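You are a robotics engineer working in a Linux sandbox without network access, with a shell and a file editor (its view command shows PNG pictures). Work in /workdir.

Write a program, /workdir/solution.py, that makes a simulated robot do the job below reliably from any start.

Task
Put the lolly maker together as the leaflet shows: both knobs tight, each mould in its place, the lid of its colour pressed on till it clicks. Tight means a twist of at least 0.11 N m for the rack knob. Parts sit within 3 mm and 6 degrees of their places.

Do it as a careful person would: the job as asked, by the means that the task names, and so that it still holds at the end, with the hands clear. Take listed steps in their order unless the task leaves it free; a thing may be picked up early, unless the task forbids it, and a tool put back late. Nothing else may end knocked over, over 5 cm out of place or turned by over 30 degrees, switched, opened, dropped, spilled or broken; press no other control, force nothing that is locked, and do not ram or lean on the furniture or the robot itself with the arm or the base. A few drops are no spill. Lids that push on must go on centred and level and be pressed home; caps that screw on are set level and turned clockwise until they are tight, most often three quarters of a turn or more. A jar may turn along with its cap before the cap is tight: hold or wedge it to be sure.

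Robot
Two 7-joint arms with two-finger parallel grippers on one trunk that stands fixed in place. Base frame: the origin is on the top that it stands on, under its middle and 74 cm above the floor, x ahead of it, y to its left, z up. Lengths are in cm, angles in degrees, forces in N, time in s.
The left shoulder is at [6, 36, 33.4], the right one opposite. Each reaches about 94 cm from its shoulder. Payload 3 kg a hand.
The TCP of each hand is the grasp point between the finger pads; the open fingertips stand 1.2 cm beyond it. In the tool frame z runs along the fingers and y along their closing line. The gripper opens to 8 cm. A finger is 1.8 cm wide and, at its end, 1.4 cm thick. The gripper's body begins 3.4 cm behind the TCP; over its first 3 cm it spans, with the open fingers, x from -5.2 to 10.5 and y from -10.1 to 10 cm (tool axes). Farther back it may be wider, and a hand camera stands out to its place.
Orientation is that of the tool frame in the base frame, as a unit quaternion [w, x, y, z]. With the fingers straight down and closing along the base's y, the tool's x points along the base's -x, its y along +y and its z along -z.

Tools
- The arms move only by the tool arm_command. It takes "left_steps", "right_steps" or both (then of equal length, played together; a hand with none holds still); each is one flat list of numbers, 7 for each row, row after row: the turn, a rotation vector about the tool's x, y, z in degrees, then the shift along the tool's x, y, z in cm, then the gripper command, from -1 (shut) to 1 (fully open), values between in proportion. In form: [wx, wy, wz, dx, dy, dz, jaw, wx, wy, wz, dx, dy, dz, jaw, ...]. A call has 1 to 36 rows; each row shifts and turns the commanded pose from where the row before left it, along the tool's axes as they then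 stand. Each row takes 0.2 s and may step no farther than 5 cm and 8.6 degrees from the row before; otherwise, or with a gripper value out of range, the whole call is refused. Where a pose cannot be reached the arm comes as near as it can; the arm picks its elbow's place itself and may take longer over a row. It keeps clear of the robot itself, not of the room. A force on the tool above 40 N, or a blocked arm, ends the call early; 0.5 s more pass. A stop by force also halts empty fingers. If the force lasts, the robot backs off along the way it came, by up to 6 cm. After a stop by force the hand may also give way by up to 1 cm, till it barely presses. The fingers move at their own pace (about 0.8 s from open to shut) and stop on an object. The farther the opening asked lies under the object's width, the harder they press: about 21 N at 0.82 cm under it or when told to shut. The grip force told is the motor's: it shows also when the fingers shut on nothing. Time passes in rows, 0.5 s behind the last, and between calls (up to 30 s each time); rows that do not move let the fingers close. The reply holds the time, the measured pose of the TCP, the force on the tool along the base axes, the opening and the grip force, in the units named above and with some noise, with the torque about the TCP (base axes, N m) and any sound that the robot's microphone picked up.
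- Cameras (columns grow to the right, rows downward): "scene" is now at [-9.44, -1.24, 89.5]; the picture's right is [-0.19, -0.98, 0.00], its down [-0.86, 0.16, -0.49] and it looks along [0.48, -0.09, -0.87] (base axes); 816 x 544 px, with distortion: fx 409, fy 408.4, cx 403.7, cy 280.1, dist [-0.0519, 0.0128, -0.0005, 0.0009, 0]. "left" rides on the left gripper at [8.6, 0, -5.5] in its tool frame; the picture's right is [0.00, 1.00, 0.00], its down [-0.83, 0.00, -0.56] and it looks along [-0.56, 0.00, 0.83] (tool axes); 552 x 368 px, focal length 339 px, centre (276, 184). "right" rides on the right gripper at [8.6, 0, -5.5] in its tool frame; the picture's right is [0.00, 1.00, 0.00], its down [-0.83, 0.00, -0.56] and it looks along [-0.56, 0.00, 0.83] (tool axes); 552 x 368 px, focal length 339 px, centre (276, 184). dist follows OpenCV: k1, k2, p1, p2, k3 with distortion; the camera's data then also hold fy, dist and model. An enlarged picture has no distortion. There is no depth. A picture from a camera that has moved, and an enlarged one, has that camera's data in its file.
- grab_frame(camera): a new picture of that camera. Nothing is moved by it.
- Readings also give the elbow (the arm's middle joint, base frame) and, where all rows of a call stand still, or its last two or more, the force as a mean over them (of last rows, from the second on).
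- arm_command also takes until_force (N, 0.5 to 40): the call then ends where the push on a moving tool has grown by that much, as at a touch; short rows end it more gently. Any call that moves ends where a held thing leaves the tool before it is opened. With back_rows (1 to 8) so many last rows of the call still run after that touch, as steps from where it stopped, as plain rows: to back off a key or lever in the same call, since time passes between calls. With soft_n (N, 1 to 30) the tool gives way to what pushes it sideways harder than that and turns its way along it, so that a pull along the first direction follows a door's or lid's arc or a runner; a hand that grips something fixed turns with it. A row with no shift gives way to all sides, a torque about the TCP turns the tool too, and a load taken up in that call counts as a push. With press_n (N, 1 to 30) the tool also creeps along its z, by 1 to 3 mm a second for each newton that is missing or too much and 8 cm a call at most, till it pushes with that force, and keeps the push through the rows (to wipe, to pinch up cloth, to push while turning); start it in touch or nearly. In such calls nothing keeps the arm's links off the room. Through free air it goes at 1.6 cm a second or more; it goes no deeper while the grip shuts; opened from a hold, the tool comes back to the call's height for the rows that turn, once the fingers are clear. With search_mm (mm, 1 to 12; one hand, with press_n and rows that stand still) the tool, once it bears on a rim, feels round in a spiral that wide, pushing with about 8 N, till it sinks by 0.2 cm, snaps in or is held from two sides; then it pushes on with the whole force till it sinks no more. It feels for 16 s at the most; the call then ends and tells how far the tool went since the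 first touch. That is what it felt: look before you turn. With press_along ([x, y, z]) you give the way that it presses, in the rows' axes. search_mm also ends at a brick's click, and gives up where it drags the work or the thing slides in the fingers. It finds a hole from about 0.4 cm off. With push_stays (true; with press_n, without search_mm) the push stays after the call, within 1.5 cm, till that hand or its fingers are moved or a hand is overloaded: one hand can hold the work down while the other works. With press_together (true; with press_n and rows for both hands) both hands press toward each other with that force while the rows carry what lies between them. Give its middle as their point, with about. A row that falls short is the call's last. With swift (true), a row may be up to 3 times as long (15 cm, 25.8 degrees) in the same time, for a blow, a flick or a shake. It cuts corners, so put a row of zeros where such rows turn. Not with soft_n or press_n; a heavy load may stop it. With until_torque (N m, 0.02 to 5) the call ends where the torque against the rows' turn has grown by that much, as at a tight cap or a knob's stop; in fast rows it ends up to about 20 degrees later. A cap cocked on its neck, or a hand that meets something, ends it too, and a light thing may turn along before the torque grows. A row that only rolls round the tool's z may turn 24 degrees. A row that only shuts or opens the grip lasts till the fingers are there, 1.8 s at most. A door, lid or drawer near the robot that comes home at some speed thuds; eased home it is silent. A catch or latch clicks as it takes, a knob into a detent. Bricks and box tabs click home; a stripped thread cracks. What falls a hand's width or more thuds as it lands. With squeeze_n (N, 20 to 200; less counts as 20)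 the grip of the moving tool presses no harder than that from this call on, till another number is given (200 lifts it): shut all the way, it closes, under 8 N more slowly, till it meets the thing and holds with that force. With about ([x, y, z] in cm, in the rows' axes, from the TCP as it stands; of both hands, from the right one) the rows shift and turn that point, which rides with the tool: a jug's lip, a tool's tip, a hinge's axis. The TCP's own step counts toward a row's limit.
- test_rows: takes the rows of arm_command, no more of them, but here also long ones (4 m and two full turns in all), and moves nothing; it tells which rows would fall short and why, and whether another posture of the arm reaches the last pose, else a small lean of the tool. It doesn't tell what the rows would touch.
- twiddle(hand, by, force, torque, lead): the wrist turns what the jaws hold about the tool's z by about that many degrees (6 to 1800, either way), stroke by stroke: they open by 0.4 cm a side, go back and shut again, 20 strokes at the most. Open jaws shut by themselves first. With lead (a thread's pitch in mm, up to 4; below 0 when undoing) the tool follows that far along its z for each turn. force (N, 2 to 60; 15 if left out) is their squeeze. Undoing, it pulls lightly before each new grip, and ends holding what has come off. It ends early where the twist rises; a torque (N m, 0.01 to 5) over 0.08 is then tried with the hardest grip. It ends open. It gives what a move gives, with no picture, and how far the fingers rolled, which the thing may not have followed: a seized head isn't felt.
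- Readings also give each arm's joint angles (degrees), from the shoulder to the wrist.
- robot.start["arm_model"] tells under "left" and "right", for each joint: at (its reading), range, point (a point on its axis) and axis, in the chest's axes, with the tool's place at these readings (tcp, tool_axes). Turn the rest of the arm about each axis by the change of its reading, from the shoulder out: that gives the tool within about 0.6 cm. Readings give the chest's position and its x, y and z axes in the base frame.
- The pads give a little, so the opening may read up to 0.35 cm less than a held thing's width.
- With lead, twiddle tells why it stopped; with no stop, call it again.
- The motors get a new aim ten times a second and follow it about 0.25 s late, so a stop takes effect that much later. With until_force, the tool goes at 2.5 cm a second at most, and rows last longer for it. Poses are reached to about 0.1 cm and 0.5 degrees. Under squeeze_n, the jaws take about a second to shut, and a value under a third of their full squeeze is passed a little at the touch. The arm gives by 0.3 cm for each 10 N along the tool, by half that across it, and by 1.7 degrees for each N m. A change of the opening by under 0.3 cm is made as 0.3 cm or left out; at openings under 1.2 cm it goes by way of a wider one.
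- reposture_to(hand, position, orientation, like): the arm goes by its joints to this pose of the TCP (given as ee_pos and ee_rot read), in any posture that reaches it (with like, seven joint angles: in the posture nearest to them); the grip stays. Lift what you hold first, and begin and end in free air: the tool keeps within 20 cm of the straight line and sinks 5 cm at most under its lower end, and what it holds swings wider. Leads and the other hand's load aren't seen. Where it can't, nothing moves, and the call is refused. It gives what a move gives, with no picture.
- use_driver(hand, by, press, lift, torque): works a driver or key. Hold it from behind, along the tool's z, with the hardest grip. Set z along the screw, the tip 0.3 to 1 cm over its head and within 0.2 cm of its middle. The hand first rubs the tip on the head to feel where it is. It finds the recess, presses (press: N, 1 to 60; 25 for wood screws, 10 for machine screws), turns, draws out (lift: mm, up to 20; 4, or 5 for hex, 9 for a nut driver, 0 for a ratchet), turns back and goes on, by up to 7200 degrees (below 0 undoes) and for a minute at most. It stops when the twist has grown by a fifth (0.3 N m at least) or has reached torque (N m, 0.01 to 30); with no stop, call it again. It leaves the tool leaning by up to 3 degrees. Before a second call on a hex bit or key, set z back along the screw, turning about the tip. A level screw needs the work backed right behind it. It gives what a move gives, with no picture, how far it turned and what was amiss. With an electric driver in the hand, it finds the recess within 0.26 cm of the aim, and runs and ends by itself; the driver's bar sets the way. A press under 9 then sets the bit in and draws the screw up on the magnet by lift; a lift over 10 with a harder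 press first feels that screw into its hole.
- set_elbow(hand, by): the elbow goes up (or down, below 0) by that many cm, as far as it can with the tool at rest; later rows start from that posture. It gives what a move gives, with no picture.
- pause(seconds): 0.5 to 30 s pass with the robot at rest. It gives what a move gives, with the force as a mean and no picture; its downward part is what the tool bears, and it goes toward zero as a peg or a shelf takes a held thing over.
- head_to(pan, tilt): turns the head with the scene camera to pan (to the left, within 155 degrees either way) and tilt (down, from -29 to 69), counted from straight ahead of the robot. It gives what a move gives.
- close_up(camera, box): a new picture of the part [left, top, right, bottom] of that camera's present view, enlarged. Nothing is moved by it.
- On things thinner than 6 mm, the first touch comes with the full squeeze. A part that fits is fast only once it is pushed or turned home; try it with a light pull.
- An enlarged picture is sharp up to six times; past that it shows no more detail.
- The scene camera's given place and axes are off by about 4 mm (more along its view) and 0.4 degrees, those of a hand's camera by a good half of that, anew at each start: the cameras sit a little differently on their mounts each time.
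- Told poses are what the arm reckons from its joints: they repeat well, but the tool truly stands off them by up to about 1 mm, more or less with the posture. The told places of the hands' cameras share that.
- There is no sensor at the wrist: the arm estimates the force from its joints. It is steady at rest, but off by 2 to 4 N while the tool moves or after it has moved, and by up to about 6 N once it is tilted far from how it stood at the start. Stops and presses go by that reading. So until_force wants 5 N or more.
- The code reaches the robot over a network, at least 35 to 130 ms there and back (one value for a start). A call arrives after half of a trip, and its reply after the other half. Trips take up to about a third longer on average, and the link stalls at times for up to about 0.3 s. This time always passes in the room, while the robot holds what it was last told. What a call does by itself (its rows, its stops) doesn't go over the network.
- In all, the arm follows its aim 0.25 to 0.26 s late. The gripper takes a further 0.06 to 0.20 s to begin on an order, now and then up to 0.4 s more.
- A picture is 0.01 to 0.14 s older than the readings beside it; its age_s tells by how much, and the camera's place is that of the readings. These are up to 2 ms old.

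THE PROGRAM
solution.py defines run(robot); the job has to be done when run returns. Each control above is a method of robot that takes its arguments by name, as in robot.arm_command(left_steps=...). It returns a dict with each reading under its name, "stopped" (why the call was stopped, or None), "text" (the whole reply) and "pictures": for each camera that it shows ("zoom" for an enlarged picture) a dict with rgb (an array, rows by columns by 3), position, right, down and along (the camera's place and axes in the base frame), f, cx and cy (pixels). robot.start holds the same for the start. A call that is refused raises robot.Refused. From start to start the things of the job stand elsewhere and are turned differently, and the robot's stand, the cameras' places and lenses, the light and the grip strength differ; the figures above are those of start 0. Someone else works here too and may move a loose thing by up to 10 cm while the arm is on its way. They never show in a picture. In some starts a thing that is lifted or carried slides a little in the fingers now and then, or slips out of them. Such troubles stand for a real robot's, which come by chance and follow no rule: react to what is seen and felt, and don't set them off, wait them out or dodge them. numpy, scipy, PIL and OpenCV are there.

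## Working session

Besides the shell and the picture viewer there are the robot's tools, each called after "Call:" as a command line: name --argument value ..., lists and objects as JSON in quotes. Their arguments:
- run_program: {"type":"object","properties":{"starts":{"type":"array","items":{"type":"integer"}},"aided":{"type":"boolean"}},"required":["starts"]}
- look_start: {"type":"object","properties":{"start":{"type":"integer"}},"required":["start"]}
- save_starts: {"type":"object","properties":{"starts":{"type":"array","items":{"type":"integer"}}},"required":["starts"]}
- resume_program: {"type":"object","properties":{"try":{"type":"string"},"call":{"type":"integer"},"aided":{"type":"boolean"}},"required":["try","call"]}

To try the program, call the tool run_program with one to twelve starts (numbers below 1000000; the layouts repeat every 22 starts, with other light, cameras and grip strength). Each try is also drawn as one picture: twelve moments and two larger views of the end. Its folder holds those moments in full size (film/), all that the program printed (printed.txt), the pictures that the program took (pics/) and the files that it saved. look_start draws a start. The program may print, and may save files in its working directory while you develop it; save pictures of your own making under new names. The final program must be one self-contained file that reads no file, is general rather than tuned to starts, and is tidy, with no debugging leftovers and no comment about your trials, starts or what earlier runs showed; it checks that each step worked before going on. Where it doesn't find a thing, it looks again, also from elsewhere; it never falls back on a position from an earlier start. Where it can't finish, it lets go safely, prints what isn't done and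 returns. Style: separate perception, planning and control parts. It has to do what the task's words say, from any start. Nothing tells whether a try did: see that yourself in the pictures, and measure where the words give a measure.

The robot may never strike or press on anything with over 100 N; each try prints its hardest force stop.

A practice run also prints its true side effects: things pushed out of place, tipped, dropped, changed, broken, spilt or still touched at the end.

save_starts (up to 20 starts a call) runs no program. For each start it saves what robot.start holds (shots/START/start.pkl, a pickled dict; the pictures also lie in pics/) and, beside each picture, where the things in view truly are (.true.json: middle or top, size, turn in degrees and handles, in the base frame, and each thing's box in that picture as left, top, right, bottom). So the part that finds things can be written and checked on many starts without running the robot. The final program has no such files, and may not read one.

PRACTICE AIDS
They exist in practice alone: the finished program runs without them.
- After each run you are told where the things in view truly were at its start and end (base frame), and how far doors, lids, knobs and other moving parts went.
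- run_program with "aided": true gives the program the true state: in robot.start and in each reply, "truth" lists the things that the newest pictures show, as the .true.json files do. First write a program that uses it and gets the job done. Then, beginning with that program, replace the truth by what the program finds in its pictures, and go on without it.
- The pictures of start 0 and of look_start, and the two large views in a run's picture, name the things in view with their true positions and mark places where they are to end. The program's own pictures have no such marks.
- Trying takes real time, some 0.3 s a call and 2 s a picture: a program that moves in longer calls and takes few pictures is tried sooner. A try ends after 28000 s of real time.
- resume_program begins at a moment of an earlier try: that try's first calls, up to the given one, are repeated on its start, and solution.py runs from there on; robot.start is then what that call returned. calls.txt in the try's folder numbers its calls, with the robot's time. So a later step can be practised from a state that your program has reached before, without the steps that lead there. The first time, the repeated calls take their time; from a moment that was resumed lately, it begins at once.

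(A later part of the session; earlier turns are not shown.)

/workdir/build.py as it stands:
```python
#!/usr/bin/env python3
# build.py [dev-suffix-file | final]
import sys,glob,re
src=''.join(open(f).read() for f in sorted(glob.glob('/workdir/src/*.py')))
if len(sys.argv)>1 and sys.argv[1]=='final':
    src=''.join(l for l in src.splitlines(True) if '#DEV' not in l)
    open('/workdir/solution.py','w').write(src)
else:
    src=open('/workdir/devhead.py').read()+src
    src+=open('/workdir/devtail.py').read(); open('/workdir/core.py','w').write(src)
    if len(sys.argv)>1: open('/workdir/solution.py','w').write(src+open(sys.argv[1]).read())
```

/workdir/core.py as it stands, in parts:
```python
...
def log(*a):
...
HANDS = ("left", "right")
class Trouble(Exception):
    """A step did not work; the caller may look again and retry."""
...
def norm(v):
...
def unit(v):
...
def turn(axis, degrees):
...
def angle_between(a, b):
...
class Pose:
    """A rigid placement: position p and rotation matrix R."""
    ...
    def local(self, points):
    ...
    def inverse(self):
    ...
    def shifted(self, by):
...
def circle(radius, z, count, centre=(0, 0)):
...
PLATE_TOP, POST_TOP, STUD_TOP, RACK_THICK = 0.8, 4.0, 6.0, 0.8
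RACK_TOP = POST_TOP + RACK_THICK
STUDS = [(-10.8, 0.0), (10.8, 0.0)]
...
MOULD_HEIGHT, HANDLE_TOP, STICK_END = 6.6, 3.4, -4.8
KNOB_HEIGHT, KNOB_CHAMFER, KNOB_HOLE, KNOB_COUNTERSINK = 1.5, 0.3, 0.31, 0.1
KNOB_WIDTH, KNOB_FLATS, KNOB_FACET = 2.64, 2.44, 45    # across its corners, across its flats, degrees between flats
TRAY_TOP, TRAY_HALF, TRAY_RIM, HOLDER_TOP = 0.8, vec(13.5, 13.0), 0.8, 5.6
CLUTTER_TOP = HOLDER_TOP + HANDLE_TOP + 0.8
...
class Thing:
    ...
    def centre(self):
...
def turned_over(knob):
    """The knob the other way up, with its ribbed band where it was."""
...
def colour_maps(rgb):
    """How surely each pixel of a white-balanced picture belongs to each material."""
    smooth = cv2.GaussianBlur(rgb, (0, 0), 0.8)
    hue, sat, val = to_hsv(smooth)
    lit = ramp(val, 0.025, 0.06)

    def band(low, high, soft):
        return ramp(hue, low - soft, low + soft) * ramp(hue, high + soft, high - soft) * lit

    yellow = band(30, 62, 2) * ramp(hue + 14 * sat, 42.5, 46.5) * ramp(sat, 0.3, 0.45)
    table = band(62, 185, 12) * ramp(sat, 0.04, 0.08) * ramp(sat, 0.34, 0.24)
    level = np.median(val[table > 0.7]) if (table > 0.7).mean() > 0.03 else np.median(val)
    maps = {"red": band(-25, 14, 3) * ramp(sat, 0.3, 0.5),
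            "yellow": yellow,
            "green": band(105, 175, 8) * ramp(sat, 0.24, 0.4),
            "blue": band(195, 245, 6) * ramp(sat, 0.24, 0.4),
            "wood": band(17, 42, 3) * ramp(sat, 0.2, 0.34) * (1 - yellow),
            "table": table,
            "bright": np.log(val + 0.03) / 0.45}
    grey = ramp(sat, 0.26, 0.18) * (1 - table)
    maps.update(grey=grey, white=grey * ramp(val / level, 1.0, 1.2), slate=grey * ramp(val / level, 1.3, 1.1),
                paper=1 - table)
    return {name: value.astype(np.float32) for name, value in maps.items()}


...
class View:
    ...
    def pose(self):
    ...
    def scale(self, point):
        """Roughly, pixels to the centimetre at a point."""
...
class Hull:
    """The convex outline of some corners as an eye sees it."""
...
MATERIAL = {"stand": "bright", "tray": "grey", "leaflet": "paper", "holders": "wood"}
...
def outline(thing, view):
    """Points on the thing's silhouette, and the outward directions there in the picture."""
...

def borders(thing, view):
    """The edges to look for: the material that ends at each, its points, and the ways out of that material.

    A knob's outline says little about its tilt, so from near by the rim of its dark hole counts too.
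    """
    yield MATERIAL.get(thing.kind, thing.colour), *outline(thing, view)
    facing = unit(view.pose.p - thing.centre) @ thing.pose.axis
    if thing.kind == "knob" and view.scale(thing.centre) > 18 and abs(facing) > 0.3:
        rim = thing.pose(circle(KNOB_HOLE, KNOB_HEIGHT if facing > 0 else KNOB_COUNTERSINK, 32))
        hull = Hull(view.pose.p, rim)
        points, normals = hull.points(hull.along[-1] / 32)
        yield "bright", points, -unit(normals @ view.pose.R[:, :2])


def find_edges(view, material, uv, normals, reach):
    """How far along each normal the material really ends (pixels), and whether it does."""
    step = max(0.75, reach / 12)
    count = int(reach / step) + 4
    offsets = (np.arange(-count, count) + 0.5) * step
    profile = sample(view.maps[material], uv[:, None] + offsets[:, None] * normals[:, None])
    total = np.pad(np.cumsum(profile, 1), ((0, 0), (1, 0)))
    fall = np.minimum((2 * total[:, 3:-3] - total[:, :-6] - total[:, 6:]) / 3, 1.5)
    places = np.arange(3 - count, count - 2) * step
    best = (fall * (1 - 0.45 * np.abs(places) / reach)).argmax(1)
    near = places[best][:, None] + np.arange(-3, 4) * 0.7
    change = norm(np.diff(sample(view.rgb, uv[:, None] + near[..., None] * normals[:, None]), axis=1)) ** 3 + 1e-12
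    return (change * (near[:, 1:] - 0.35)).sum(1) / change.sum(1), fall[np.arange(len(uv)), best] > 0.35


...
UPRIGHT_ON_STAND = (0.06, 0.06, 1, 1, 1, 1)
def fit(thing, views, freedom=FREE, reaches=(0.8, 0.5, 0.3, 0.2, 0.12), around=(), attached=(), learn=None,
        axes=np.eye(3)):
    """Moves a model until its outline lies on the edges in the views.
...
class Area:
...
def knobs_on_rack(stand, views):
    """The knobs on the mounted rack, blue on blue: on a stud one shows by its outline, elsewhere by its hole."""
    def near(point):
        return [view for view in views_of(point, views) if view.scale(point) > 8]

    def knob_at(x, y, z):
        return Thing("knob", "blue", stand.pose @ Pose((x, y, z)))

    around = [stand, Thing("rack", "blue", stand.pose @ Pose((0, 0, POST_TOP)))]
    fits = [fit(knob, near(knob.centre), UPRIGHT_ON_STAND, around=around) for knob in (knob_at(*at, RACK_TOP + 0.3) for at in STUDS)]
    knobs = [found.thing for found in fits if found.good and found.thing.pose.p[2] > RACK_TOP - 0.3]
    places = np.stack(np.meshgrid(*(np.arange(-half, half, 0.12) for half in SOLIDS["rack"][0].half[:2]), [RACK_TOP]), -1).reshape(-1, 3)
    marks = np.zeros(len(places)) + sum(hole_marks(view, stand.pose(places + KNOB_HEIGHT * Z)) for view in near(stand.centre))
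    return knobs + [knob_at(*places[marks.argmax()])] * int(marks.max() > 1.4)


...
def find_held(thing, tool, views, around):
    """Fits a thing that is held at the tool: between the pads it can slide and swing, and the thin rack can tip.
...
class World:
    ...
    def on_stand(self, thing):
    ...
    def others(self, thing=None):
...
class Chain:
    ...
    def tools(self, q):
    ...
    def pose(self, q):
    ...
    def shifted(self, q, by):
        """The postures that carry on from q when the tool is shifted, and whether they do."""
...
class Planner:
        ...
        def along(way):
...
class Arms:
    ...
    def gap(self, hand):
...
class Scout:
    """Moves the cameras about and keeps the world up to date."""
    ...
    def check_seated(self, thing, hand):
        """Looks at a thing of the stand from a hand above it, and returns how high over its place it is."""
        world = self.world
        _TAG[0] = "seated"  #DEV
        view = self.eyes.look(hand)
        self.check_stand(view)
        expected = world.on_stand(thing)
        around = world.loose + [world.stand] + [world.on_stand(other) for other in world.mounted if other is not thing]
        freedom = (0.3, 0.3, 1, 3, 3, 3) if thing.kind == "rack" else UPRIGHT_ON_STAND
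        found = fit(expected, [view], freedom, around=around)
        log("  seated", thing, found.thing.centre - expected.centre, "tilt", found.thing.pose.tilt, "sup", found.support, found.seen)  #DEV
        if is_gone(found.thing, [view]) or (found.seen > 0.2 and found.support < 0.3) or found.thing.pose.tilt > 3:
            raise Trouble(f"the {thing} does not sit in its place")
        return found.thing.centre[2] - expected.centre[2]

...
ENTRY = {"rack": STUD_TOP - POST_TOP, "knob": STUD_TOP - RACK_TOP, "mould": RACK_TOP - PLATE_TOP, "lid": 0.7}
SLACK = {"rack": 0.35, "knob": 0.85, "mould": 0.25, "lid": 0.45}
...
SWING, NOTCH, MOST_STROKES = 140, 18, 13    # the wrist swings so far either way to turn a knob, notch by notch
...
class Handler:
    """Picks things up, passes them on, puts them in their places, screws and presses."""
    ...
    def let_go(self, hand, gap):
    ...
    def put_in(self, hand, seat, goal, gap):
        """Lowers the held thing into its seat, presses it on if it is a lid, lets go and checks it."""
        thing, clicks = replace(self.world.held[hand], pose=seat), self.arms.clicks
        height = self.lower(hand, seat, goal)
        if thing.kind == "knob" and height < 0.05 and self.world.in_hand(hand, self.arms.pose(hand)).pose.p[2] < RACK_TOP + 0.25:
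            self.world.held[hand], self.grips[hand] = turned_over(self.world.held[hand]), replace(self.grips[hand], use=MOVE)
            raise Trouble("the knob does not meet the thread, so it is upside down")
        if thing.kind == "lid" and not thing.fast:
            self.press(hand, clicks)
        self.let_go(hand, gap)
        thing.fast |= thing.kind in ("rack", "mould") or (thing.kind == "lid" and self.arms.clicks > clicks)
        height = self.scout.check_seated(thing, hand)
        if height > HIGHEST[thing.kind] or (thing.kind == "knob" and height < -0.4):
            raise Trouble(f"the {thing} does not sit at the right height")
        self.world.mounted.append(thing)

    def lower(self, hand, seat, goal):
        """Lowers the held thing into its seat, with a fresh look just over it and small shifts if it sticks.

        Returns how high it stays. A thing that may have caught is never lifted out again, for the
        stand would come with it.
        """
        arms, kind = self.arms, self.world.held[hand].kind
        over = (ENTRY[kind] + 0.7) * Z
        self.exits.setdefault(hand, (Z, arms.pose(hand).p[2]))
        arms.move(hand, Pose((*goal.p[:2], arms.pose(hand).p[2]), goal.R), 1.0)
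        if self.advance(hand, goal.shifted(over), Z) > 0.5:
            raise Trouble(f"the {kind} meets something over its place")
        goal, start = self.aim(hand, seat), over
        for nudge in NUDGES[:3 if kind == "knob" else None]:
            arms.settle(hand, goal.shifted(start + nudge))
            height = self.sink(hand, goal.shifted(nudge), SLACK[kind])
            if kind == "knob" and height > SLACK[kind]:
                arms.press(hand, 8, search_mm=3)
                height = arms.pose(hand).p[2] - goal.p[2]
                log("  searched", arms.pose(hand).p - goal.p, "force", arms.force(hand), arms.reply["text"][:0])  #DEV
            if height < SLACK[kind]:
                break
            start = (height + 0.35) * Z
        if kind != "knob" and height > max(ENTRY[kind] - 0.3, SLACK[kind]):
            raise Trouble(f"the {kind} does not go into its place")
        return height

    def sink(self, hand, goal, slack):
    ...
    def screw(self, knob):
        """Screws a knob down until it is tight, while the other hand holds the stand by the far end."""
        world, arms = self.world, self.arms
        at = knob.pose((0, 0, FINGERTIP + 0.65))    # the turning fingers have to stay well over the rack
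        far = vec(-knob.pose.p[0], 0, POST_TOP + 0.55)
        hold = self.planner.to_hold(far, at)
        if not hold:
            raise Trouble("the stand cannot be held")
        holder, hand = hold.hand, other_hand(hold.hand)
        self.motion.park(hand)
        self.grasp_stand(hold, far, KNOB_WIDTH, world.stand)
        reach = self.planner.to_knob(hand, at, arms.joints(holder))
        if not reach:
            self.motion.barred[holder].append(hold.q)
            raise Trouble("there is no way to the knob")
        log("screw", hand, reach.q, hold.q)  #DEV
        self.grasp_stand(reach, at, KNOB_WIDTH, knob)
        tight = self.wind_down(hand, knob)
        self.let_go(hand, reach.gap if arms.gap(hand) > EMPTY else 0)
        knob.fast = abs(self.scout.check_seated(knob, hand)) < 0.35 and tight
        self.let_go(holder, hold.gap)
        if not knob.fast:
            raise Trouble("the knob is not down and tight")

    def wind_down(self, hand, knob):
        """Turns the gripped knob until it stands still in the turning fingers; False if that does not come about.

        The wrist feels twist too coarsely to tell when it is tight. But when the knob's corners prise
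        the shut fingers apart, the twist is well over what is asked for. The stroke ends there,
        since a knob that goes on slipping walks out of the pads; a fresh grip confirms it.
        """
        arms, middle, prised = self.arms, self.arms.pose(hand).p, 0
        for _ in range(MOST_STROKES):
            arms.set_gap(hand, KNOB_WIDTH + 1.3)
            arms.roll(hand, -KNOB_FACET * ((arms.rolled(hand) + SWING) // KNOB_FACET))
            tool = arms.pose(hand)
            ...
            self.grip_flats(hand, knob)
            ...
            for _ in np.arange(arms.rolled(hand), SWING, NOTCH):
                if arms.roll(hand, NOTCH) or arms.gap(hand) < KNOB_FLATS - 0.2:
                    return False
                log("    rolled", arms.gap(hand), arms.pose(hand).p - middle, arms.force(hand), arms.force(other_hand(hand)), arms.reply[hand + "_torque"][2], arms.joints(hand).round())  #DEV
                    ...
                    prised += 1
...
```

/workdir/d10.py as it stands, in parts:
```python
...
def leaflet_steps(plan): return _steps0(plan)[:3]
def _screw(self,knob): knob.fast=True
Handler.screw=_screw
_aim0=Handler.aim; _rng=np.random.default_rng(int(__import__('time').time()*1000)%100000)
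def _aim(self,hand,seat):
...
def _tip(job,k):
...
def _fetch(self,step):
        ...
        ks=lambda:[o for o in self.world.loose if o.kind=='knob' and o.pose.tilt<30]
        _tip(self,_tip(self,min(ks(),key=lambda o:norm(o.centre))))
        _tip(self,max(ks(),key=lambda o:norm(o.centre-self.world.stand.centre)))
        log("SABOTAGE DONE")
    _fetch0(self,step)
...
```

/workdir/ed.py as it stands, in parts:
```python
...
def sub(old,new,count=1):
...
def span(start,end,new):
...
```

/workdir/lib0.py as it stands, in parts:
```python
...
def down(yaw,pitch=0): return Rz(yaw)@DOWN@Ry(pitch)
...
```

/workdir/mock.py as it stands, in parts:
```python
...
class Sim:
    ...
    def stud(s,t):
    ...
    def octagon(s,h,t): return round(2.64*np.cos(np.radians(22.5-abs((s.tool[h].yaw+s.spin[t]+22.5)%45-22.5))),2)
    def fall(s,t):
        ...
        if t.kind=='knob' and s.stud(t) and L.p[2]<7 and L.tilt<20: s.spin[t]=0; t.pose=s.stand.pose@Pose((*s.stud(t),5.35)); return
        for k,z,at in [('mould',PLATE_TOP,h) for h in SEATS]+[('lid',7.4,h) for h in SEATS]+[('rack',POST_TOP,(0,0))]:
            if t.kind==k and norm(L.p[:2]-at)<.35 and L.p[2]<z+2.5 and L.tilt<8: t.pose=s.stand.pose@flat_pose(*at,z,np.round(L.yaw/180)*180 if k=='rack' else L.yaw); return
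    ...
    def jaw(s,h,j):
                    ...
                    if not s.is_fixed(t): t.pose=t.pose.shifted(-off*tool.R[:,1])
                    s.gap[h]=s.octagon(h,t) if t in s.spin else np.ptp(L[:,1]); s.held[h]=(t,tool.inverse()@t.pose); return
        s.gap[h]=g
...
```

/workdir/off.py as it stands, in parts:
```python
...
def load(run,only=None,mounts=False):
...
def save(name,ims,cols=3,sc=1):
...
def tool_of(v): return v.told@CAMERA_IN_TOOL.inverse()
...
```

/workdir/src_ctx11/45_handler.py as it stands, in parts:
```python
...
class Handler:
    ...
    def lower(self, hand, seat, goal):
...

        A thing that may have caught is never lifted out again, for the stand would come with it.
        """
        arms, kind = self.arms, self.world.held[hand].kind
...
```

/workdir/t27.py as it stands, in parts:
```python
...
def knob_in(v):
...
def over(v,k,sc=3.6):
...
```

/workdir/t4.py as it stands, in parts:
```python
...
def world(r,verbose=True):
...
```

```bash
cd /workdir && awk '{t=substr($1,2)+0; if(t>=436&&t<=467)print}' mk/0/log.txt | grep -v " stock \| large " | cut -c1-150 | head -30; grep -h "SABO\|pick knob\|TROUBLE\|set down\|sunk\|seated\|joint" mk/19/log.txt | cut -c1-100 | tail -22
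```

```text
[436]   stand [0.0, 0.0, -0.0] -0.02 sup 0.83 0.61
[436]   seated knob [0.01, -0.01, 0.58] tilt 0.21 sup 1.0 0.68
[436] STEP the left knob
[436] STEP the right knob
[436] pick knob [46.97, 22.41, 0.46] tilt 0.88 left place 0 2.64 4.84 cost 4.56 [17.9, 1.98, 0.54, 150.48, -1.93, 27.65, -22.82]
[444]   confirm knob [46.97, 22.41, 0.46] shift 0.02 sup 1.0 1.0 share 0.85
[444]      joint [46.92, 22.42, 0.73] tilt 0.0 sup 1.0
[448]   advance left short [0.0, -0.0, -0.0] force [0.0, 0.0, 0.0]
[449]   closed left gap 2.63 for 2.64 force [0.0, 0.0, 0.0]
[452]   held [0.33, 0.0, -0.07] [0.01, 8.33, -0.0] sup 0.88 0.62 gap 2.63
[452] STEP the right knob
[452] place left [54.85, 7.18, 6.52] tilt 8.33 4.04 cost 1.04 [13.0, 17.45, 16.68, 129.08, -1.38, 27.03, -30.14]
[455]   stand [0.02, -0.0, -0.0] -0.03 sup 0.83 0.52
[455]   held [0.01, 0.0, -0.01] [0.01, -0.48, -0.0] sup 0.88 0.62 gap 2.63
[459]   advance left short [0.0, 0.0, -0.0] force [0.0, 0.0, 0.0]
[459]   stand [0.02, 0.01, -0.0] 0.04 sup 0.7 0.33
[459]   held [0.01, 0.0, -0.01] [0.01, 0.04, -0.0] sup 0.92 0.62 gap 2.63
[459] OFFSET [-0.16, 0.02, 0.0]
[460]    SIMTOUCH -0.06 knob rack
[463]     arm_command STOP the force on the tool rose 
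[463]   sunk [0.0, 0.0, 0.13] force [0.0, 0.0, 0.0]
[463] SIM falls knob [54.82, 7.03, 5.67]
[466]   stand [-0.02, -0.0, 0.0] -0.06 sup 0.84 0.53
[466]   seated knob [0.0, 0.01, -1.14] tilt 0.1 sup 0.44 0.46
[466] TROUBLE the knob does not sit at the right height 
[225] SABOTAGE [65.28, 36.52, 1.19] 164.36 ('left', 135, np.float64(19.275675564997368))
[231]      joint [65.2, 36.5, 0.91] tilt 15.55 sup 1.0
[239] set down left [53.12, 44.22, 1.68]
[287] SABOTAGE [53.14, 42.92, 1.3] 90.08 ('left', -45, np.float64(19.839687293951535))
[293]      joint [53.13, 42.94, 1.32] tilt 90.17 sup 1.0
[293] SABOTAGE [53.13, 43.24, 1.32] 89.83 ('left', 90, np.float64(23.550887066869155))
[311] set down left [53.22, 43.33, 1.66]
[360] SABOTAGE [52.99, 43.11, 1.03] 180.0 ('left', -135, np.float64(18.317323526229554))
[369]      joint [52.97, 43.11, 0.73] tilt 0.0 sup 1.0
[376] set down left [53.81, 43.92, 1.7]
[422] SABOTAGE DONE
[422] pick knob [83.02, 23.4, 1.55] tilt 0.0 left place 0 2.64 4.84 cost 3.92 [12.97, 57.48, -6.42, 
[428]      joint [83.01, 23.4, 1.56] tilt 0.0 sup 1.0
[455]   sunk [0.0, 0.0, 0.53] force [0.0, 0.0, 0.0]
[458]   seated knob [0.0, -0.0, 0.56] tilt 0.08 sup 1.0 0.57
[458] pick knob [52.93, 43.04, 1.31] tilt 89.91 left move 90 2.64 4.84 cost 24.42 [51.9, 15.02, -57.
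[470]      joint [52.92, 43.04, 1.32] tilt 89.79 sup 1.0
[477] set down left [53.27, 43.24, 1.66]
[526] pick knob [53.13, 43.24, 0.75] tilt 0.0 left place 0 2.64 4.84 cost 4.37 [59.01, 20.44, -64.63
[536]      joint [53.13, 43.23, 0.75] tilt 0.0 sup 1.0
[556]   sunk [0.0, 0.0, 0.53] force [0.0, 0.0, 0.0]
[559]   seated knob [-0.0, -0.01, 0.56] tilt 0.07 sup 1.0 0.79
```

```bash
cd /workdir && cat > _e.py <<'E'
from ed import *
span('''        height = self.lower(hand, seat, goal)
''','''        if thing.kind == "lid" and not thing.fast:''','''        self.lower(hand, seat, goal)
''')
sub('''        Returns how high it stays. A thing that may have caught is never lifted out again, for the
        stand would come with it.
''','''        A thing that may have caught is never lifted out again, for the stand would come with it.
''')
sub('''            if height < SLACK[kind]:
                break
            start = (height + 0.35) * Z
        if kind != "knob" and height > max(ENTRY[kind] - 0.3, SLACK[kind]):
            raise Trouble(f"the {kind} does not go into its place")
        return height
''','''            if height < SLACK[kind]:
                return
            start = (height + 0.35) * Z
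        if kind != "knob" and height > ENTRY[kind] - 0.3:
            raise Trouble(f"the {kind} does not go into its place")
''')
sub('(thing.kind == "knob" and height < -0.4)','(thing.kind == "knob" and height < -2 * KNOB_CHAMFER)')
sub('found.thing.pose.p[2] > RACK_TOP - 0.3]','found.thing.pose.p[2] > RACK_TOP - 2 * KNOB_CHAMFER]')
span('''        knob.fast = abs(self.scout.check_seated(knob, hand))''','''    def wind_down(''','''        height = self.scout.check_seated(knob, hand)
        knob.fast = bool(tight) and abs(height) < 0.35
        self.let_go(holder, hold.gap)
        if tight is False and height < -0.1:
            print("A knob lies on the rack and turns freely, so it is upside down.")
            world.mounted.remove(knob)
            world.loose.append(turned_over(world.on_stand(knob.at(knob.pose.shifted(-KNOB_CHAMFER * Z)))))
        elif not knob.fast:
            raise Trouble("the knob is not down and tight")

''')
sub('''        """Turns the gripped knob until it stands still in the turning fingers; False if that does not come about.
''','''        """Turns the gripped knob: True once it is tight, False if it goes on turning freely, None if the grip is lost.
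''')
sub('''arms.gap(hand) < KNOB_FLATS - 0.2:
                    return False''','''arms.gap(hand) < KNOB_FLATS - 0.2:
                    return None''')
E
python _e.py && python - <<'E'
s=open('/workdir/mock.py').read()
s=s.replace("""        for k,z,at in [('mould',PLATE_TOP,h)""","""        if t.kind=='knob' and s.stud(t) and L.p[2]<7.5 and L.tilt>160: t.pose=s.stand.pose@Pose((*s.stud(t),RACK_TOP+1.5),turn(X,180)); s.free=t; return
        for k,z,at in [('mould',PLATE_TOP,h)""")
s=s.replace("s.gap[h]=s.octagon(h,t) if t in s.spin else np.ptp(L[:,1])","s.gap[h]=s.octagon(h,t) if t in s.spin else 2.44 if t.kind=='knob' else np.ptp(L[:,1])")
open('/workdir/mock.py','w').write(s)
s=open('/workdir/d10.py').read()
s=s.replace("""def _screw(self,knob): knob.fast=True
Handler.screw=_screw
""","""_screw0=Handler.screw; _put0=Handler.put_in; _low=[0]; MOST_STROKES=2
_seated0=Scout.check_seated
def _seated(self,thing,hand): _low[0]=_seated0(self,thing,hand); return _low[0]
Scout.check_seated=_seated
def _screw(self,knob):
    if _low[0]<-.1: _screw0(self,knob)
    else: knob.fast=True
Handler.screw=_screw
""")
s=s.replace("""        _tip(self,_tip(self,min(ks(),key=lambda o:norm(o.centre))))
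        _tip(self,max(ks(),key=lambda o:norm(o.centre-self.world.stand.centre)))
""","""        a,b=sorted(ks(),key=lambda o:norm(o.centre)); _tip(self,_tip(self,a))
        _tip(self,min((o for o in self.world.loose if o.kind=='knob'),key=lambda o:norm(o.centre-b.centre)))
""")
open('/workdir/d10.py','w').write(s)
E
./build.py d10.py && (timeout 560 python m1.py d10.py 0 > /tmp/a.txt 2>&1 & timeout 560 python m1.py d10.py 11 > /tmp/b.txt 2>&1; wait; cat /tmp/a.txt /tmp/b.txt; grep -h "SABO\|pick knob\|TROUBLE\|set down\|sunk\|seated" mk/0/log.txt mk/11/log.txt | cut -c1-100)
```

```text
A knob lies on the rack and turns freely, so it is upside down.
The lolly maker is put together.
0 sim 692 real 182 clicked 0 knobs [0, 0]
[241] SIM knob settles 80.0 0.11 [0.71, 0.71, 0.0]
[296] SIM knob settles 139.96 0.15 [0.0, -0.0, -1.0]
[553] SIM knob settles 100.0 0.1 [-0.71, 0.71, 0.0]
[627] SIM knob settles 25.04 0.36 [0.0, 0.0, 1.0]
Trouble with the left knob: the knob does not sit in its place.
The lolly maker is put together.
11 sim 624 real 172 clicked 0 knobs [0, 0]
[292] SIM knob settles 80.0 0.11 [0.71, -0.71, 0.0]
[347] SIM knob settles 155.13 0.36 [0.0, -0.0, -1.0]
[395] SIM knob settles 80.0 0.11 [0.71, 0.71, 0.0]
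[475] SIM falls knob [33.41, 3.92, 5.66]
[558] SIM knob settles 10.08 0.24 [0.0, 0.0, 1.0]
[212]   sunk [0.0, -0.0, -0.04] force [0.0, 0.0, 0.0]
[215]   seated rack [0.01, 0.0, -0.01] tilt 0.08 sup 1.0 0.75
[215] SABOTAGE [78.01, 12.09, 1.85] 180.0 ('left', -135, np.float64(18.727136374589975))
[227] set down left [44.79, 19.98, 1.7]
[267] SABOTAGE [44.15, 19.32, 1.31] 89.97 ('right', -75, np.float64(22.98290932729506))
[285] set down right [47.16, 22.24, 1.7]
[338] SABOTAGE [80.32, 17.79, 1.85] 180.0 ('left', -150, np.float64(20.70816369463169))
[352] set down left [38.1, 13.29, 1.74]
[403] SABOTAGE DONE
[403] pick knob [38.11, 13.29, 0.75] tilt 0.0 right place 0 2.64 4.84 cost 3.89 [20.13, 28.36, 37.64
[433]   sunk [0.0, 0.0, 0.53] force [0.0, 0.0, 0.0]
[436]   seated knob [0.0, -0.01, 0.55] tilt 0.13 sup 0.99 0.68
[436] pick knob [46.97, 22.41, 0.46] tilt 0.88 left place 0 2.64 4.84 cost 4.56 [17.9, 1.98, 0.54, 1
[463]   sunk [0.0, 0.0, -0.04] force [0.0, 0.0, 0.0]
[466]   seated knob [0.0, -0.0, -0.28] tilt 0.21 sup 0.83 0.61
[516]   seated knob [-0.0, 0.0, -0.27] tilt 0.19 sup 0.82 0.63
[519] pick knob [54.78, 7.34, 5.55] tilt 180.0 right move -135 2.64 4.84 cost 18.26 [12.5, 35.2, 23.
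[538] set down right [47.85, 21.54, 1.7]
[596] pick knob [47.02, 22.37, 1.32] tilt 89.96 left move -60 2.64 4.84 cost 22.07 [14.95, 2.25, 9.7
[612] set down left [44.17, 19.36, 1.7]
[658] pick knob [44.1, 19.27, 0.75] tilt 0.0 left place 0 2.64 4.84 cost 3.59 [30.29, -0.06, -6.59, 
[678]   sunk [0.0, 0.0, 0.53] force [0.0, 0.0, 0.0]
[681]   seated knob [-0.0, 0.0, 0.53] tilt 0.02 sup 0.98 0.46
[256]   sunk [0.0, 0.0, -0.04] force [0.0, 0.0, 0.0]
[259]   seated rack [0.0, -0.02, -0.01] tilt 0.02 sup 1.0 0.75
[259] SABOTAGE [69.01, -0.71, 1.05] 180.0 ('right', -135, np.float64(18.5633326481321))
[276] set down right [65.81, 0.6, 1.7]
[323] SABOTAGE [65.17, 1.24, 1.31] 90.13 ('right', -60, np.float64(21.03912558765825))
[334] set down right [65.21, 1.21, 1.7]
[370] SABOTAGE [81.33, 10.7, 1.05] 180.0 ('left', 150, np.float64(20.315593446845256))
[382] set down left [53.82, 40.97, 1.66]
[430] SABOTAGE DONE
[430] pick knob [65.0, 1.39, 0.73] tilt 0.0 right place 0 2.64 4.84 cost 3.36 [17.32, 40.66, 18.22, 
[475]   sunk [0.0, 0.0, 0.02] force [0.0, 0.0, 0.0]
[478]   seated knob [-0.01, 0.0, 0.56] tilt 0.02 sup 0.15 0.72
[478] TROUBLE the knob does not sit in its place 
[499] pick knob [25.64, 4.61, 0.75] tilt 0.0 right place 8 2.64 4.84 cost 4.9 [12.91, 9.99, 51.31, 1
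[522]   sunk [0.0, 0.0, 0.53] force [0.0, 0.0, 0.0]
[526]   seated knob [0.0, -0.0, 0.55] tilt 0.06 sup 1.0 0.68
[526] pick knob [52.95, 40.1, 1.31] tilt 89.92 left move -45 2.64 4.84 cost 19.59 [-16.59, 26.63, 2.
[541] set down left [53.35, 40.51, 1.7]
[584] pick knob [53.14, 40.29, 0.75] tilt 0.0 left place 0 2.64 4.84 cost 3.7 [60.57, 17.88, -62.77,
[610]   sunk [0.0, 0.0, 0.48] force [0.0, 0.0, 0.0]
[613]   seated knob [0.0, -0.0, 0.55] tilt 0.07 sup 1.0 0.71
```

```bash
cd /workdir && cat > t29.py <<'E'
from t27 import *
import core
D=pickle.load(open('kdata.pkl','rb'))
new=core.borders
def old(thing,view): yield MATERIAL.get(thing.kind, thing.colour), *outline(thing, view)
R=[]
for run,n,tag,t in D:
    if tag=='confirm' or run<'runs/027': continue
    v=load(run,{n},True)[1][0]
    ks=[t for t in v.world.inhand if t.kind=='knob']
    if not ks or v.camera.name not in v.world.held: continue
    k=ks[0]; tool=v.world.tools[v.camera.name]; fs=[]
    for core.borders in (old,new): fs.append(find_held(k,tool,[v],v.world.others()))
    a,b=fs; d=tool.local(b.thing.pose.p)-tool.local(a.thing.pose.p)
    R.append((norm(d),angle_between(a.thing.pose.axis,b.thing.pose.axis),a.support,b.support,a.seen,b.seen,run[5:],n,tag,d))
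A=np.array([r[:6] for r in R]); print(len(R),np.percentile(A,[10,50,90],axis=0)); print(np.median([r[-1] for r in R],0))
for r in sorted(R,key=lambda r:-r[0])[:14]: print(np.array(r[:6]),*r[6:])
E
python t29.py
```

```text
239 [[0.   0.   0.2  0.7  0.14 0.28]
 [0.02 0.34 1.   0.98 0.42 0.56]
 [0.07 1.55 1.   1.   0.48 0.61]]
[ 0.01  0.   -0.01]
[ 2.25 84.94  0.88  0.66  0.49  0.61] 028_start97 68 held [-1.92 -0.    1.16]
[ 0.48 16.12  0.92  1.    0.14  0.33] 034_start124 48 aim [-0.42 -0.    0.22]
[ 0.46 13.32  0.63  0.86  0.22  0.42] 035_start145 47 aim [-0.4  -0.    0.24]
[0.46 5.59 1.   0.99 0.45 0.57] 035_start129 54 aim [ 0.39 -0.   -0.23]
[0.42 7.   0.93 0.86 0.49 0.61] 035_start165 99 held [ 0.34 -0.   -0.25]
[ 0.37 18.52  0.97  0.24  0.44  0.59] 027_start96 52 held [-0.22  0.   -0.3 ]
[0.28 1.18 0.3  0.52 0.45 0.59] 035_start134 68 aim [-0.1  -0.01 -0.26]
[0.21 0.82 0.32 0.6  0.22 0.43] 030_start101 47 aim [ 0.03 -0.    0.21]
[0.18 0.39 0.89 0.63 0.2  0.43] 035_start165 101 aim [-0.01 -0.   -0.18]
[0.17 1.33 0.   0.97 0.02 0.28] 035_start145 48 aim [ 0.01 -0.    0.17]
[0.14 5.68 0.85 0.76 0.38 0.56] 035_start165 100 aim [ 0.08 -0.   -0.12]
[0.13 6.6  0.66 0.84 0.4  0.57] 035_start129 71 held [-0.08  0.   -0.1 ]
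[0.12 3.28 0.   1.   0.02 0.28] 027_start96 46 aim [-0.01  0.   -0.12]
[0.11 1.71 0.   1.   0.03 0.28] 035_start129 56 aim [ 0.03 -0.01 -0.11]
```

```bash
cd /workdir && cat > t30.py <<'E'
from t27 import *
import core,os
new=core.borders
def old(thing,view): yield MATERIAL.get(thing.kind, thing.colour), *outline(thing, view)
R=[]
for run in sorted(glob.glob('runs/03[45]_*')+glob.glob('runs/029_*')):
    for l in open(run+'/log.txt'):
        if 'seated knob' in l:
            t=float(l[1:l.index(']')]); V=at(run,t,t,('seated',),HANDS)
            if not V: continue
            v=V[0]; w=v.world; tool=tool_of(v)
            at_=min(STUDS,key=lambda s:norm(w.stand.pose((*s,0))[:2]-tool.p[:2]))
            k=Thing('knob','blue',w.stand.pose@Pose((*at_,RACK_TOP)))
            around=w.loose+[w.stand]+[w.on_stand(o) for o in w.mounted if not(o.kind=='knob' and norm(o.pose.p[:2]-at_)<2)]
            o=[]
            for core.borders in (old,new):
                f=fit(k,[v],UPRIGHT_ON_STAND,around=around); o+=[f.thing.centre[2]-k.centre[2],f.support]
            R.append((run[-3:],round(v.scale(k.centre)),*np.round(o,2).tolist()))
R.sort(key=lambda r:r[4]); print(' '.join('%s:%d:%.2f/%.2f>%.2f/%.2f'%r for r in R if abs(r[2]-r[4])>.06 or r[4]<-.15 or r[5]<.8)); print(len(R),sorted({r[1] for r in R}))
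E
python t30.py
```

```text
103:21:-1.19/0.61>-1.16/0.49 107:18:-1.02/0.95>-1.02/0.95 129:19:-0.76/0.64>-0.41/0.40 165:22:-0.30/1.00>-0.29/0.88 114:21:-0.29/1.00>-0.27/0.83 165:22:-0.26/1.00>-0.26/0.84 131:21:-0.26/1.00>-0.25/0.92 129:20:-0.27/0.49>-0.23/0.85 165:22:-0.21/1.00>-0.21/0.93 165:22:-0.22/1.00>-0.21/0.88 165:22:-0.22/1.00>-0.18/0.88 104:21:-0.08/0.93>-0.07/0.78 101:20:-0.15/0.40>-0.06/0.39 165:21:-0.04/0.67>-0.02/0.64 117:21:-0.02/1.00>0.05/1.00 102:20:0.25/0.30>0.09/1.00 165:20:-1.34/0.69>0.18/0.22 104:21:0.26/0.32>0.33/0.33 117:21:0.39/0.67>0.39/0.67 101:19:0.52/0.77>0.44/0.96 123:20:0.40/0.96>0.48/1.00 124:21:0.50/0.37>0.52/0.34 103:20:0.53/0.96>0.60/0.98 134:22:0.36/0.90>0.61/0.98 117:27:0.53/1.00>0.62/1.00 104:26:0.43/1.00>0.65/1.00 123:20:0.53/1.00>0.66/1.00 145:19:0.61/1.00>0.71/0.99 114:26:0.25/0.81>0.75/0.96
82 [18, 19, 20, 21, 22, 23, 24, 26, 27, 29, 30]
```

```bash
cd /workdir && cat > t31.py <<'E'
from t27 import *
import core
new=core.borders
def old(thing,view): yield MATERIAL.get(thing.kind, thing.colour), *outline(thing, view)
ims=[]
for run,n in (('034_start124',48),('035_start145',47),('035_start129',54),('027_start96',52),('028_start97',68),('035_start134',68)):
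    v=load('runs/'+run,{n},True)[1][0]; k=knob_in(v); tool=v.world.tools[v.camera.name]
    for core.borders in (old,new):
        f=find_held(k,tool,[v],v.world.others()); ims.append(over(v,f.thing)); h=tool.inverse()@f.thing.pose; print(run,h((0,0,.75)),round(180-h.tilt),round(f.support,2))
save('a.png',ims,4,.6)
E
python t31.py
```

```text
034_start124 [-0.03 -0.01  0.52] 0 0.92
034_start124 [-0.24 -0.01  0.77] 16 1.0
035_start145 [-0.    0.    0.47] 1 0.63
035_start145 [-0.23 -0.    0.74] 15 0.86
035_start129 [-0.1  -0.    1.23] 5 1.0
035_start129 [ 0.22 -0.    0.99] 0 0.99
027_start96 [ 0.21 -0.01  0.68] 110 0.97
027_start96 [-0.13  0.    0.59] 128 0.24
028_start97 [ 0.99 -0.01  0.67] 77 0.88
028_start97 [-0.09 -0.01  1.26] 8 0.66
035_start134 [0.29 0.   1.02] 17 0.3
035_start134 [ 0.2  -0.01  0.76] 15 0.52
```

View /workdir/a.png

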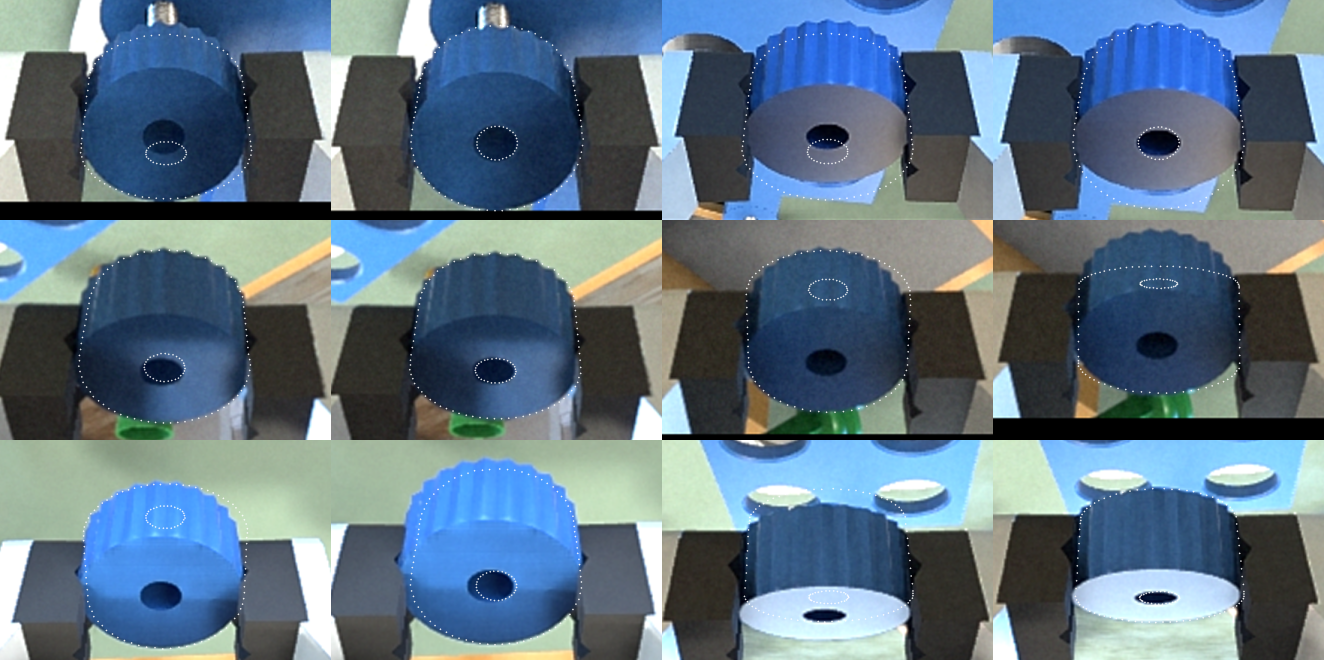

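```bash
cd /workdir && cat > _e.py <<'E'
from ed import *
span('def borders(thing, view):','def find_edges(','''def borders(thing, view):
    """The edges to look for: the map that falls at each, its points, and the ways in which it falls.

    A knob's outline says little about its tilt, and its top may shine grey, so from near by the
    rims of its dark hole and of its top count too.
    """
    def rim(radius, z, count):
        hull = Hull(view.pose.p, thing.pose(circle(radius, z, 32)))
        points, normals = hull.points(hull.along[-1] / count)
        return points, -unit(normals @ view.pose.R[:, :2])

    yield MATERIAL.get(thing.kind, thing.colour), *outline(thing, view)
    facing = unit(view.pose.p - thing.centre) @ thing.pose.axis
    if thing.kind == "knob" and view.scale(thing.centre) > 18 and abs(facing) > 0.2:
        yield "bright", *rim(KNOB_HOLE, KNOB_HEIGHT if facing > 0 else KNOB_COUNTERSINK, 32)
        yield "any", *rim(KNOB_WIDTH / 2 - 0.02, KNOB_HEIGHT if facing > 0 else KNOB_CHAMFER, 64)


''')
sub('''    total = np.pad(np.cumsum(profile, 1), ((0, 0), (1, 0)))
    fall = np.minimum((2 * total[:, 3:-3] - total[:, :-6] - total[:, 6:]) / 3, 1.5)
''','''    total = np.insert(np.cumsum(profile, 1), 0, 0, axis=1)
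    fall = (2 * total[:, 3:-3] - total[:, :-6] - total[:, 6:]) / 3
    fall = np.minimum(norm(fall) if material == "any" else fall, 1.5)
''')
sub('''            "bright": np.log(val + 0.03) / 0.45}''','''            "bright": np.log(val + 0.03) / 0.45,
            "any": np.log(smooth + 0.03) / 0.45}''')
E
python _e.py && ./build.py && python t31.py && python t29.py && python t30.py
```

```text
034_start124 [-0.03 -0.01  0.52] 0 0.92
034_start124 [-0.25 -0.01  0.78] 16 0.97
035_start145 [-0.    0.    0.47] 1 0.63
035_start145 [0.02 0.   0.72] 0 0.76
035_start129 [-0.1  -0.    1.23] 5 1.0
035_start129 [ 0.22 -0.    0.99] 0 0.99
027_start96 [ 0.21 -0.01  0.68] 110 0.97
027_start96 [-0.13  0.    0.59] 129 0.17
028_start97 [ 0.99 -0.01  0.67] 77 0.88
028_start97 [-0.08 -0.01  1.25] 8 0.7
035_start134 [0.29 0.   1.02] 17 0.3
035_start134 [ 0.21 -0.01  0.75] 16 0.67
239 [[0.01 0.06 0.2  0.74 0.14 0.33]
 [0.03 0.55 1.   0.92 0.42 0.54]
 [0.08 1.49 1.   1.   0.48 0.59]]
[ 0.02  0.   -0.02]
[ 2.24 85.44  0.88  0.7   0.49  0.59] 028_start97 68 held [-1.92 -0.    1.15]
[0.49 0.25 0.92 0.   0.12 0.14] 029_start104 62 aim [-0.23 -0.   -0.44]
[ 0.48 15.51  0.92  0.97  0.14  0.38] 034_start124 48 aim [-0.42 -0.    0.23]
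[0.45 5.18 1.   0.99 0.45 0.57] 035_start129 54 aim [ 0.39 -0.   -0.23]
[ 0.37 18.92  0.97  0.17  0.44  0.58] 027_start96 52 held [-0.21  0.01 -0.31]
[0.28 0.65 0.3  0.67 0.45 0.57] 035_start134 68 aim [-0.08 -0.01 -0.26]
[0.25 1.23 0.63 0.76 0.22 0.45] 035_start145 47 aim [ 0.04 -0.    0.24]
[0.22 2.   0.32 0.74 0.22 0.46] 030_start101 47 aim [ 0.05 -0.    0.21]
[ 0.21 11.17  0.73  0.97  0.3   0.35] 034_start107 44 aim [-0.17 -0.01 -0.12]
[0.2  1.29 0.   1.   0.02 0.36] 035_start145 48 aim [ 0.05 -0.    0.19]
[0.13 7.16 0.66 0.8  0.4  0.55] 035_start129 71 held [-0.07  0.   -0.11]
[0.11 4.04 0.32 0.67 0.22 0.46] 035_start129 55 aim [ 0.06 -0.01  0.09]
[0.11 5.49 0.61 0.39 0.35 0.53] 034_start143 73 aim [ 0.06  0.   -0.09]
[0.11 3.66 0.   0.84 0.03 0.36] 035_start129 56 aim [ 0.06 -0.01 -0.09]
103:21:-1.19/0.61>-1.12/0.42 107:18:-1.02/0.95>-1.02/1.00 129:19:-0.76/0.64>-0.48/0.31 165:22:-0.30/1.00>-0.27/0.83 114:21:-0.29/1.00>-0.24/0.70 165:22:-0.26/1.00>-0.24/0.80 101:20:-0.15/0.40>-0.20/0.87 165:22:-0.21/1.00>-0.20/0.84 165:22:-0.22/1.00>-0.18/0.89 165:22:-0.22/1.00>-0.18/0.79 131:21:-0.26/1.00>-0.17/0.94 129:20:-0.27/0.49>-0.15/0.92 104:26:0.43/1.00>-0.14/0.30 114:26:0.25/0.81>-0.08/0.20 101:20:-0.01/1.00>0.03/0.78 117:21:-0.02/1.00>0.07/0.76 104:21:0.26/0.32>0.09/0.94 102:20:0.25/0.30>0.10/0.66 106:22:0.20/0.96>0.13/0.89 165:20:-1.34/0.69>0.18/0.14 117:21:0.39/0.67>0.32/0.83 124:21:0.50/0.37>0.39/0.92 101:19:0.52/0.77>0.49/0.78 130:24:0.47/1.00>0.54/0.77 102:20:0.50/1.00>0.58/0.94 123:20:0.40/0.96>0.59/0.98 106:29:0.55/1.00>0.62/0.93 134:22:0.36/0.90>0.62/0.95 133:21:0.62/1.00>0.63/0.75 117:27:0.53/1.00>0.64/0.94 133:21:0.63/1.00>0.64/0.79 103:20:0.53/0.96>0.65/0.92 123:20:0.53/1.00>0.67/0.80 145:19:0.61/1.00>0.73/0.75
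82 [18, 19, 20, 21, 22, 23, 24, 26, 27, 29, 30]
```

View /workdir/a.png

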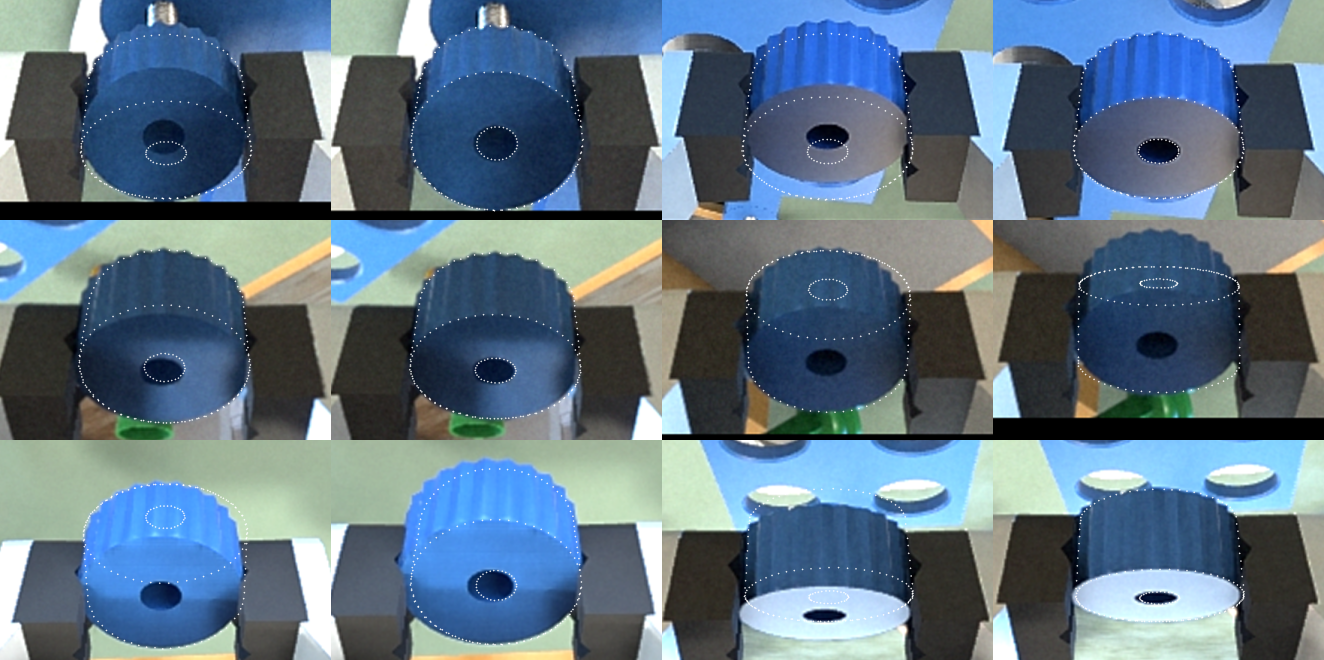

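```bash
cd /workdir && cat > _e.py <<'E'
from ed import *
sub('''        found = fit(expected, [view], freedom, around=around)
''','''        found = max((fit(expected.at(expected.pose.shifted(height * Z)), [view], freedom, around=around)
                     for height in ((0, THREAD_START) if thing.kind == "knob" else (0,))), key=lambda found: found.support)
''')
sub('''KNOB_HEIGHT, KNOB_CHAMFER, KNOB_HOLE, KNOB_COUNTERSINK = 1.5, 0.3, 0.31, 0.1
''','''KNOB_HEIGHT, KNOB_CHAMFER, KNOB_HOLE, KNOB_COUNTERSINK = 1.5, 0.3, 0.31, 0.1
THREAD_START = 0.6    # how high over the rack a knob sits before it is turned
''')
sub('''    fits = [fit(knob, near(knob.centre), UPRIGHT_ON_STAND, around=around) for knob in (knob_at(*at, RACK_TOP + 0.3) for at in STUDS)]
''','''    fits = [max((fit(knob, near(knob.centre), UPRIGHT_ON_STAND, around=around)
                 for knob in (knob_at(*at, RACK_TOP + height) for height in (0, THREAD_START))), key=lambda found: found.support)
            for at in STUDS]
''')
E
python _e.py && ./build.py && sed -i 's/f=fit(k,\[v\],UPRIGHT_ON_STAND,around=around); o+=/f=max((fit(k.at(k.pose.shifted(h*Z)),[v],UPRIGHT_ON_STAND,around=around) for h in ((0,.6) if core.borders is new else (0,))),key=lambda f:f.support); o+=/; s/or r\[5\]<.8/or r[5]<.65/; s/>.06 or/>.15 or/' t30.py && python t30.py && sed -i "s/^for run,n in .*/for run,n in (('029_start104',61),('029_start104',62),('034_start107',44),('034_start143',73)):/" t31.py && python t31.py; grep -n "knobs_on_rack" t2*.py | head -3
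```

```text
103:21:-1.19/0.61>-1.12/0.42 107:18:-1.02/0.95>-1.02/1.00 129:19:-0.76/0.64>-0.48/0.31 165:22:-0.30/1.00>-0.27/0.83 114:21:-0.29/1.00>-0.24/0.70 165:22:-0.26/1.00>-0.24/0.80 101:20:-0.15/0.40>-0.20/0.87 165:22:-0.21/1.00>-0.20/0.84 165:22:-0.22/1.00>-0.18/0.89 165:22:-0.22/1.00>-0.18/0.80 131:21:-0.26/1.00>-0.17/0.94 104:21:0.26/0.32>0.09/0.94 165:20:-1.34/0.69>0.18/0.14 123:20:0.40/0.96>0.59/0.98 134:22:0.36/0.90>0.62/0.95 104:26:0.43/1.00>0.65/0.70 114:26:0.25/0.81>0.74/0.95
82 [18, 19, 20, 21, 22, 23, 24, 26, 27, 29, 30]
029_start104 [0.48 0.   1.  ] 30 0.64
029_start104 [0.45 0.   0.94] 26 0.85
029_start104 [0.67 0.   1.35] 27 0.92
029_start104 [ 0.44 -0.    0.91] 28 0.0
034_start107 [ 0.23 -0.    1.11] 12 0.73
034_start107 [ 0.21 -0.01  0.97] 1 0.97
034_start143 [-0.02  0.    0.42] 5 0.61
034_start143 [-0.02  0.    0.33] 1 0.39
```

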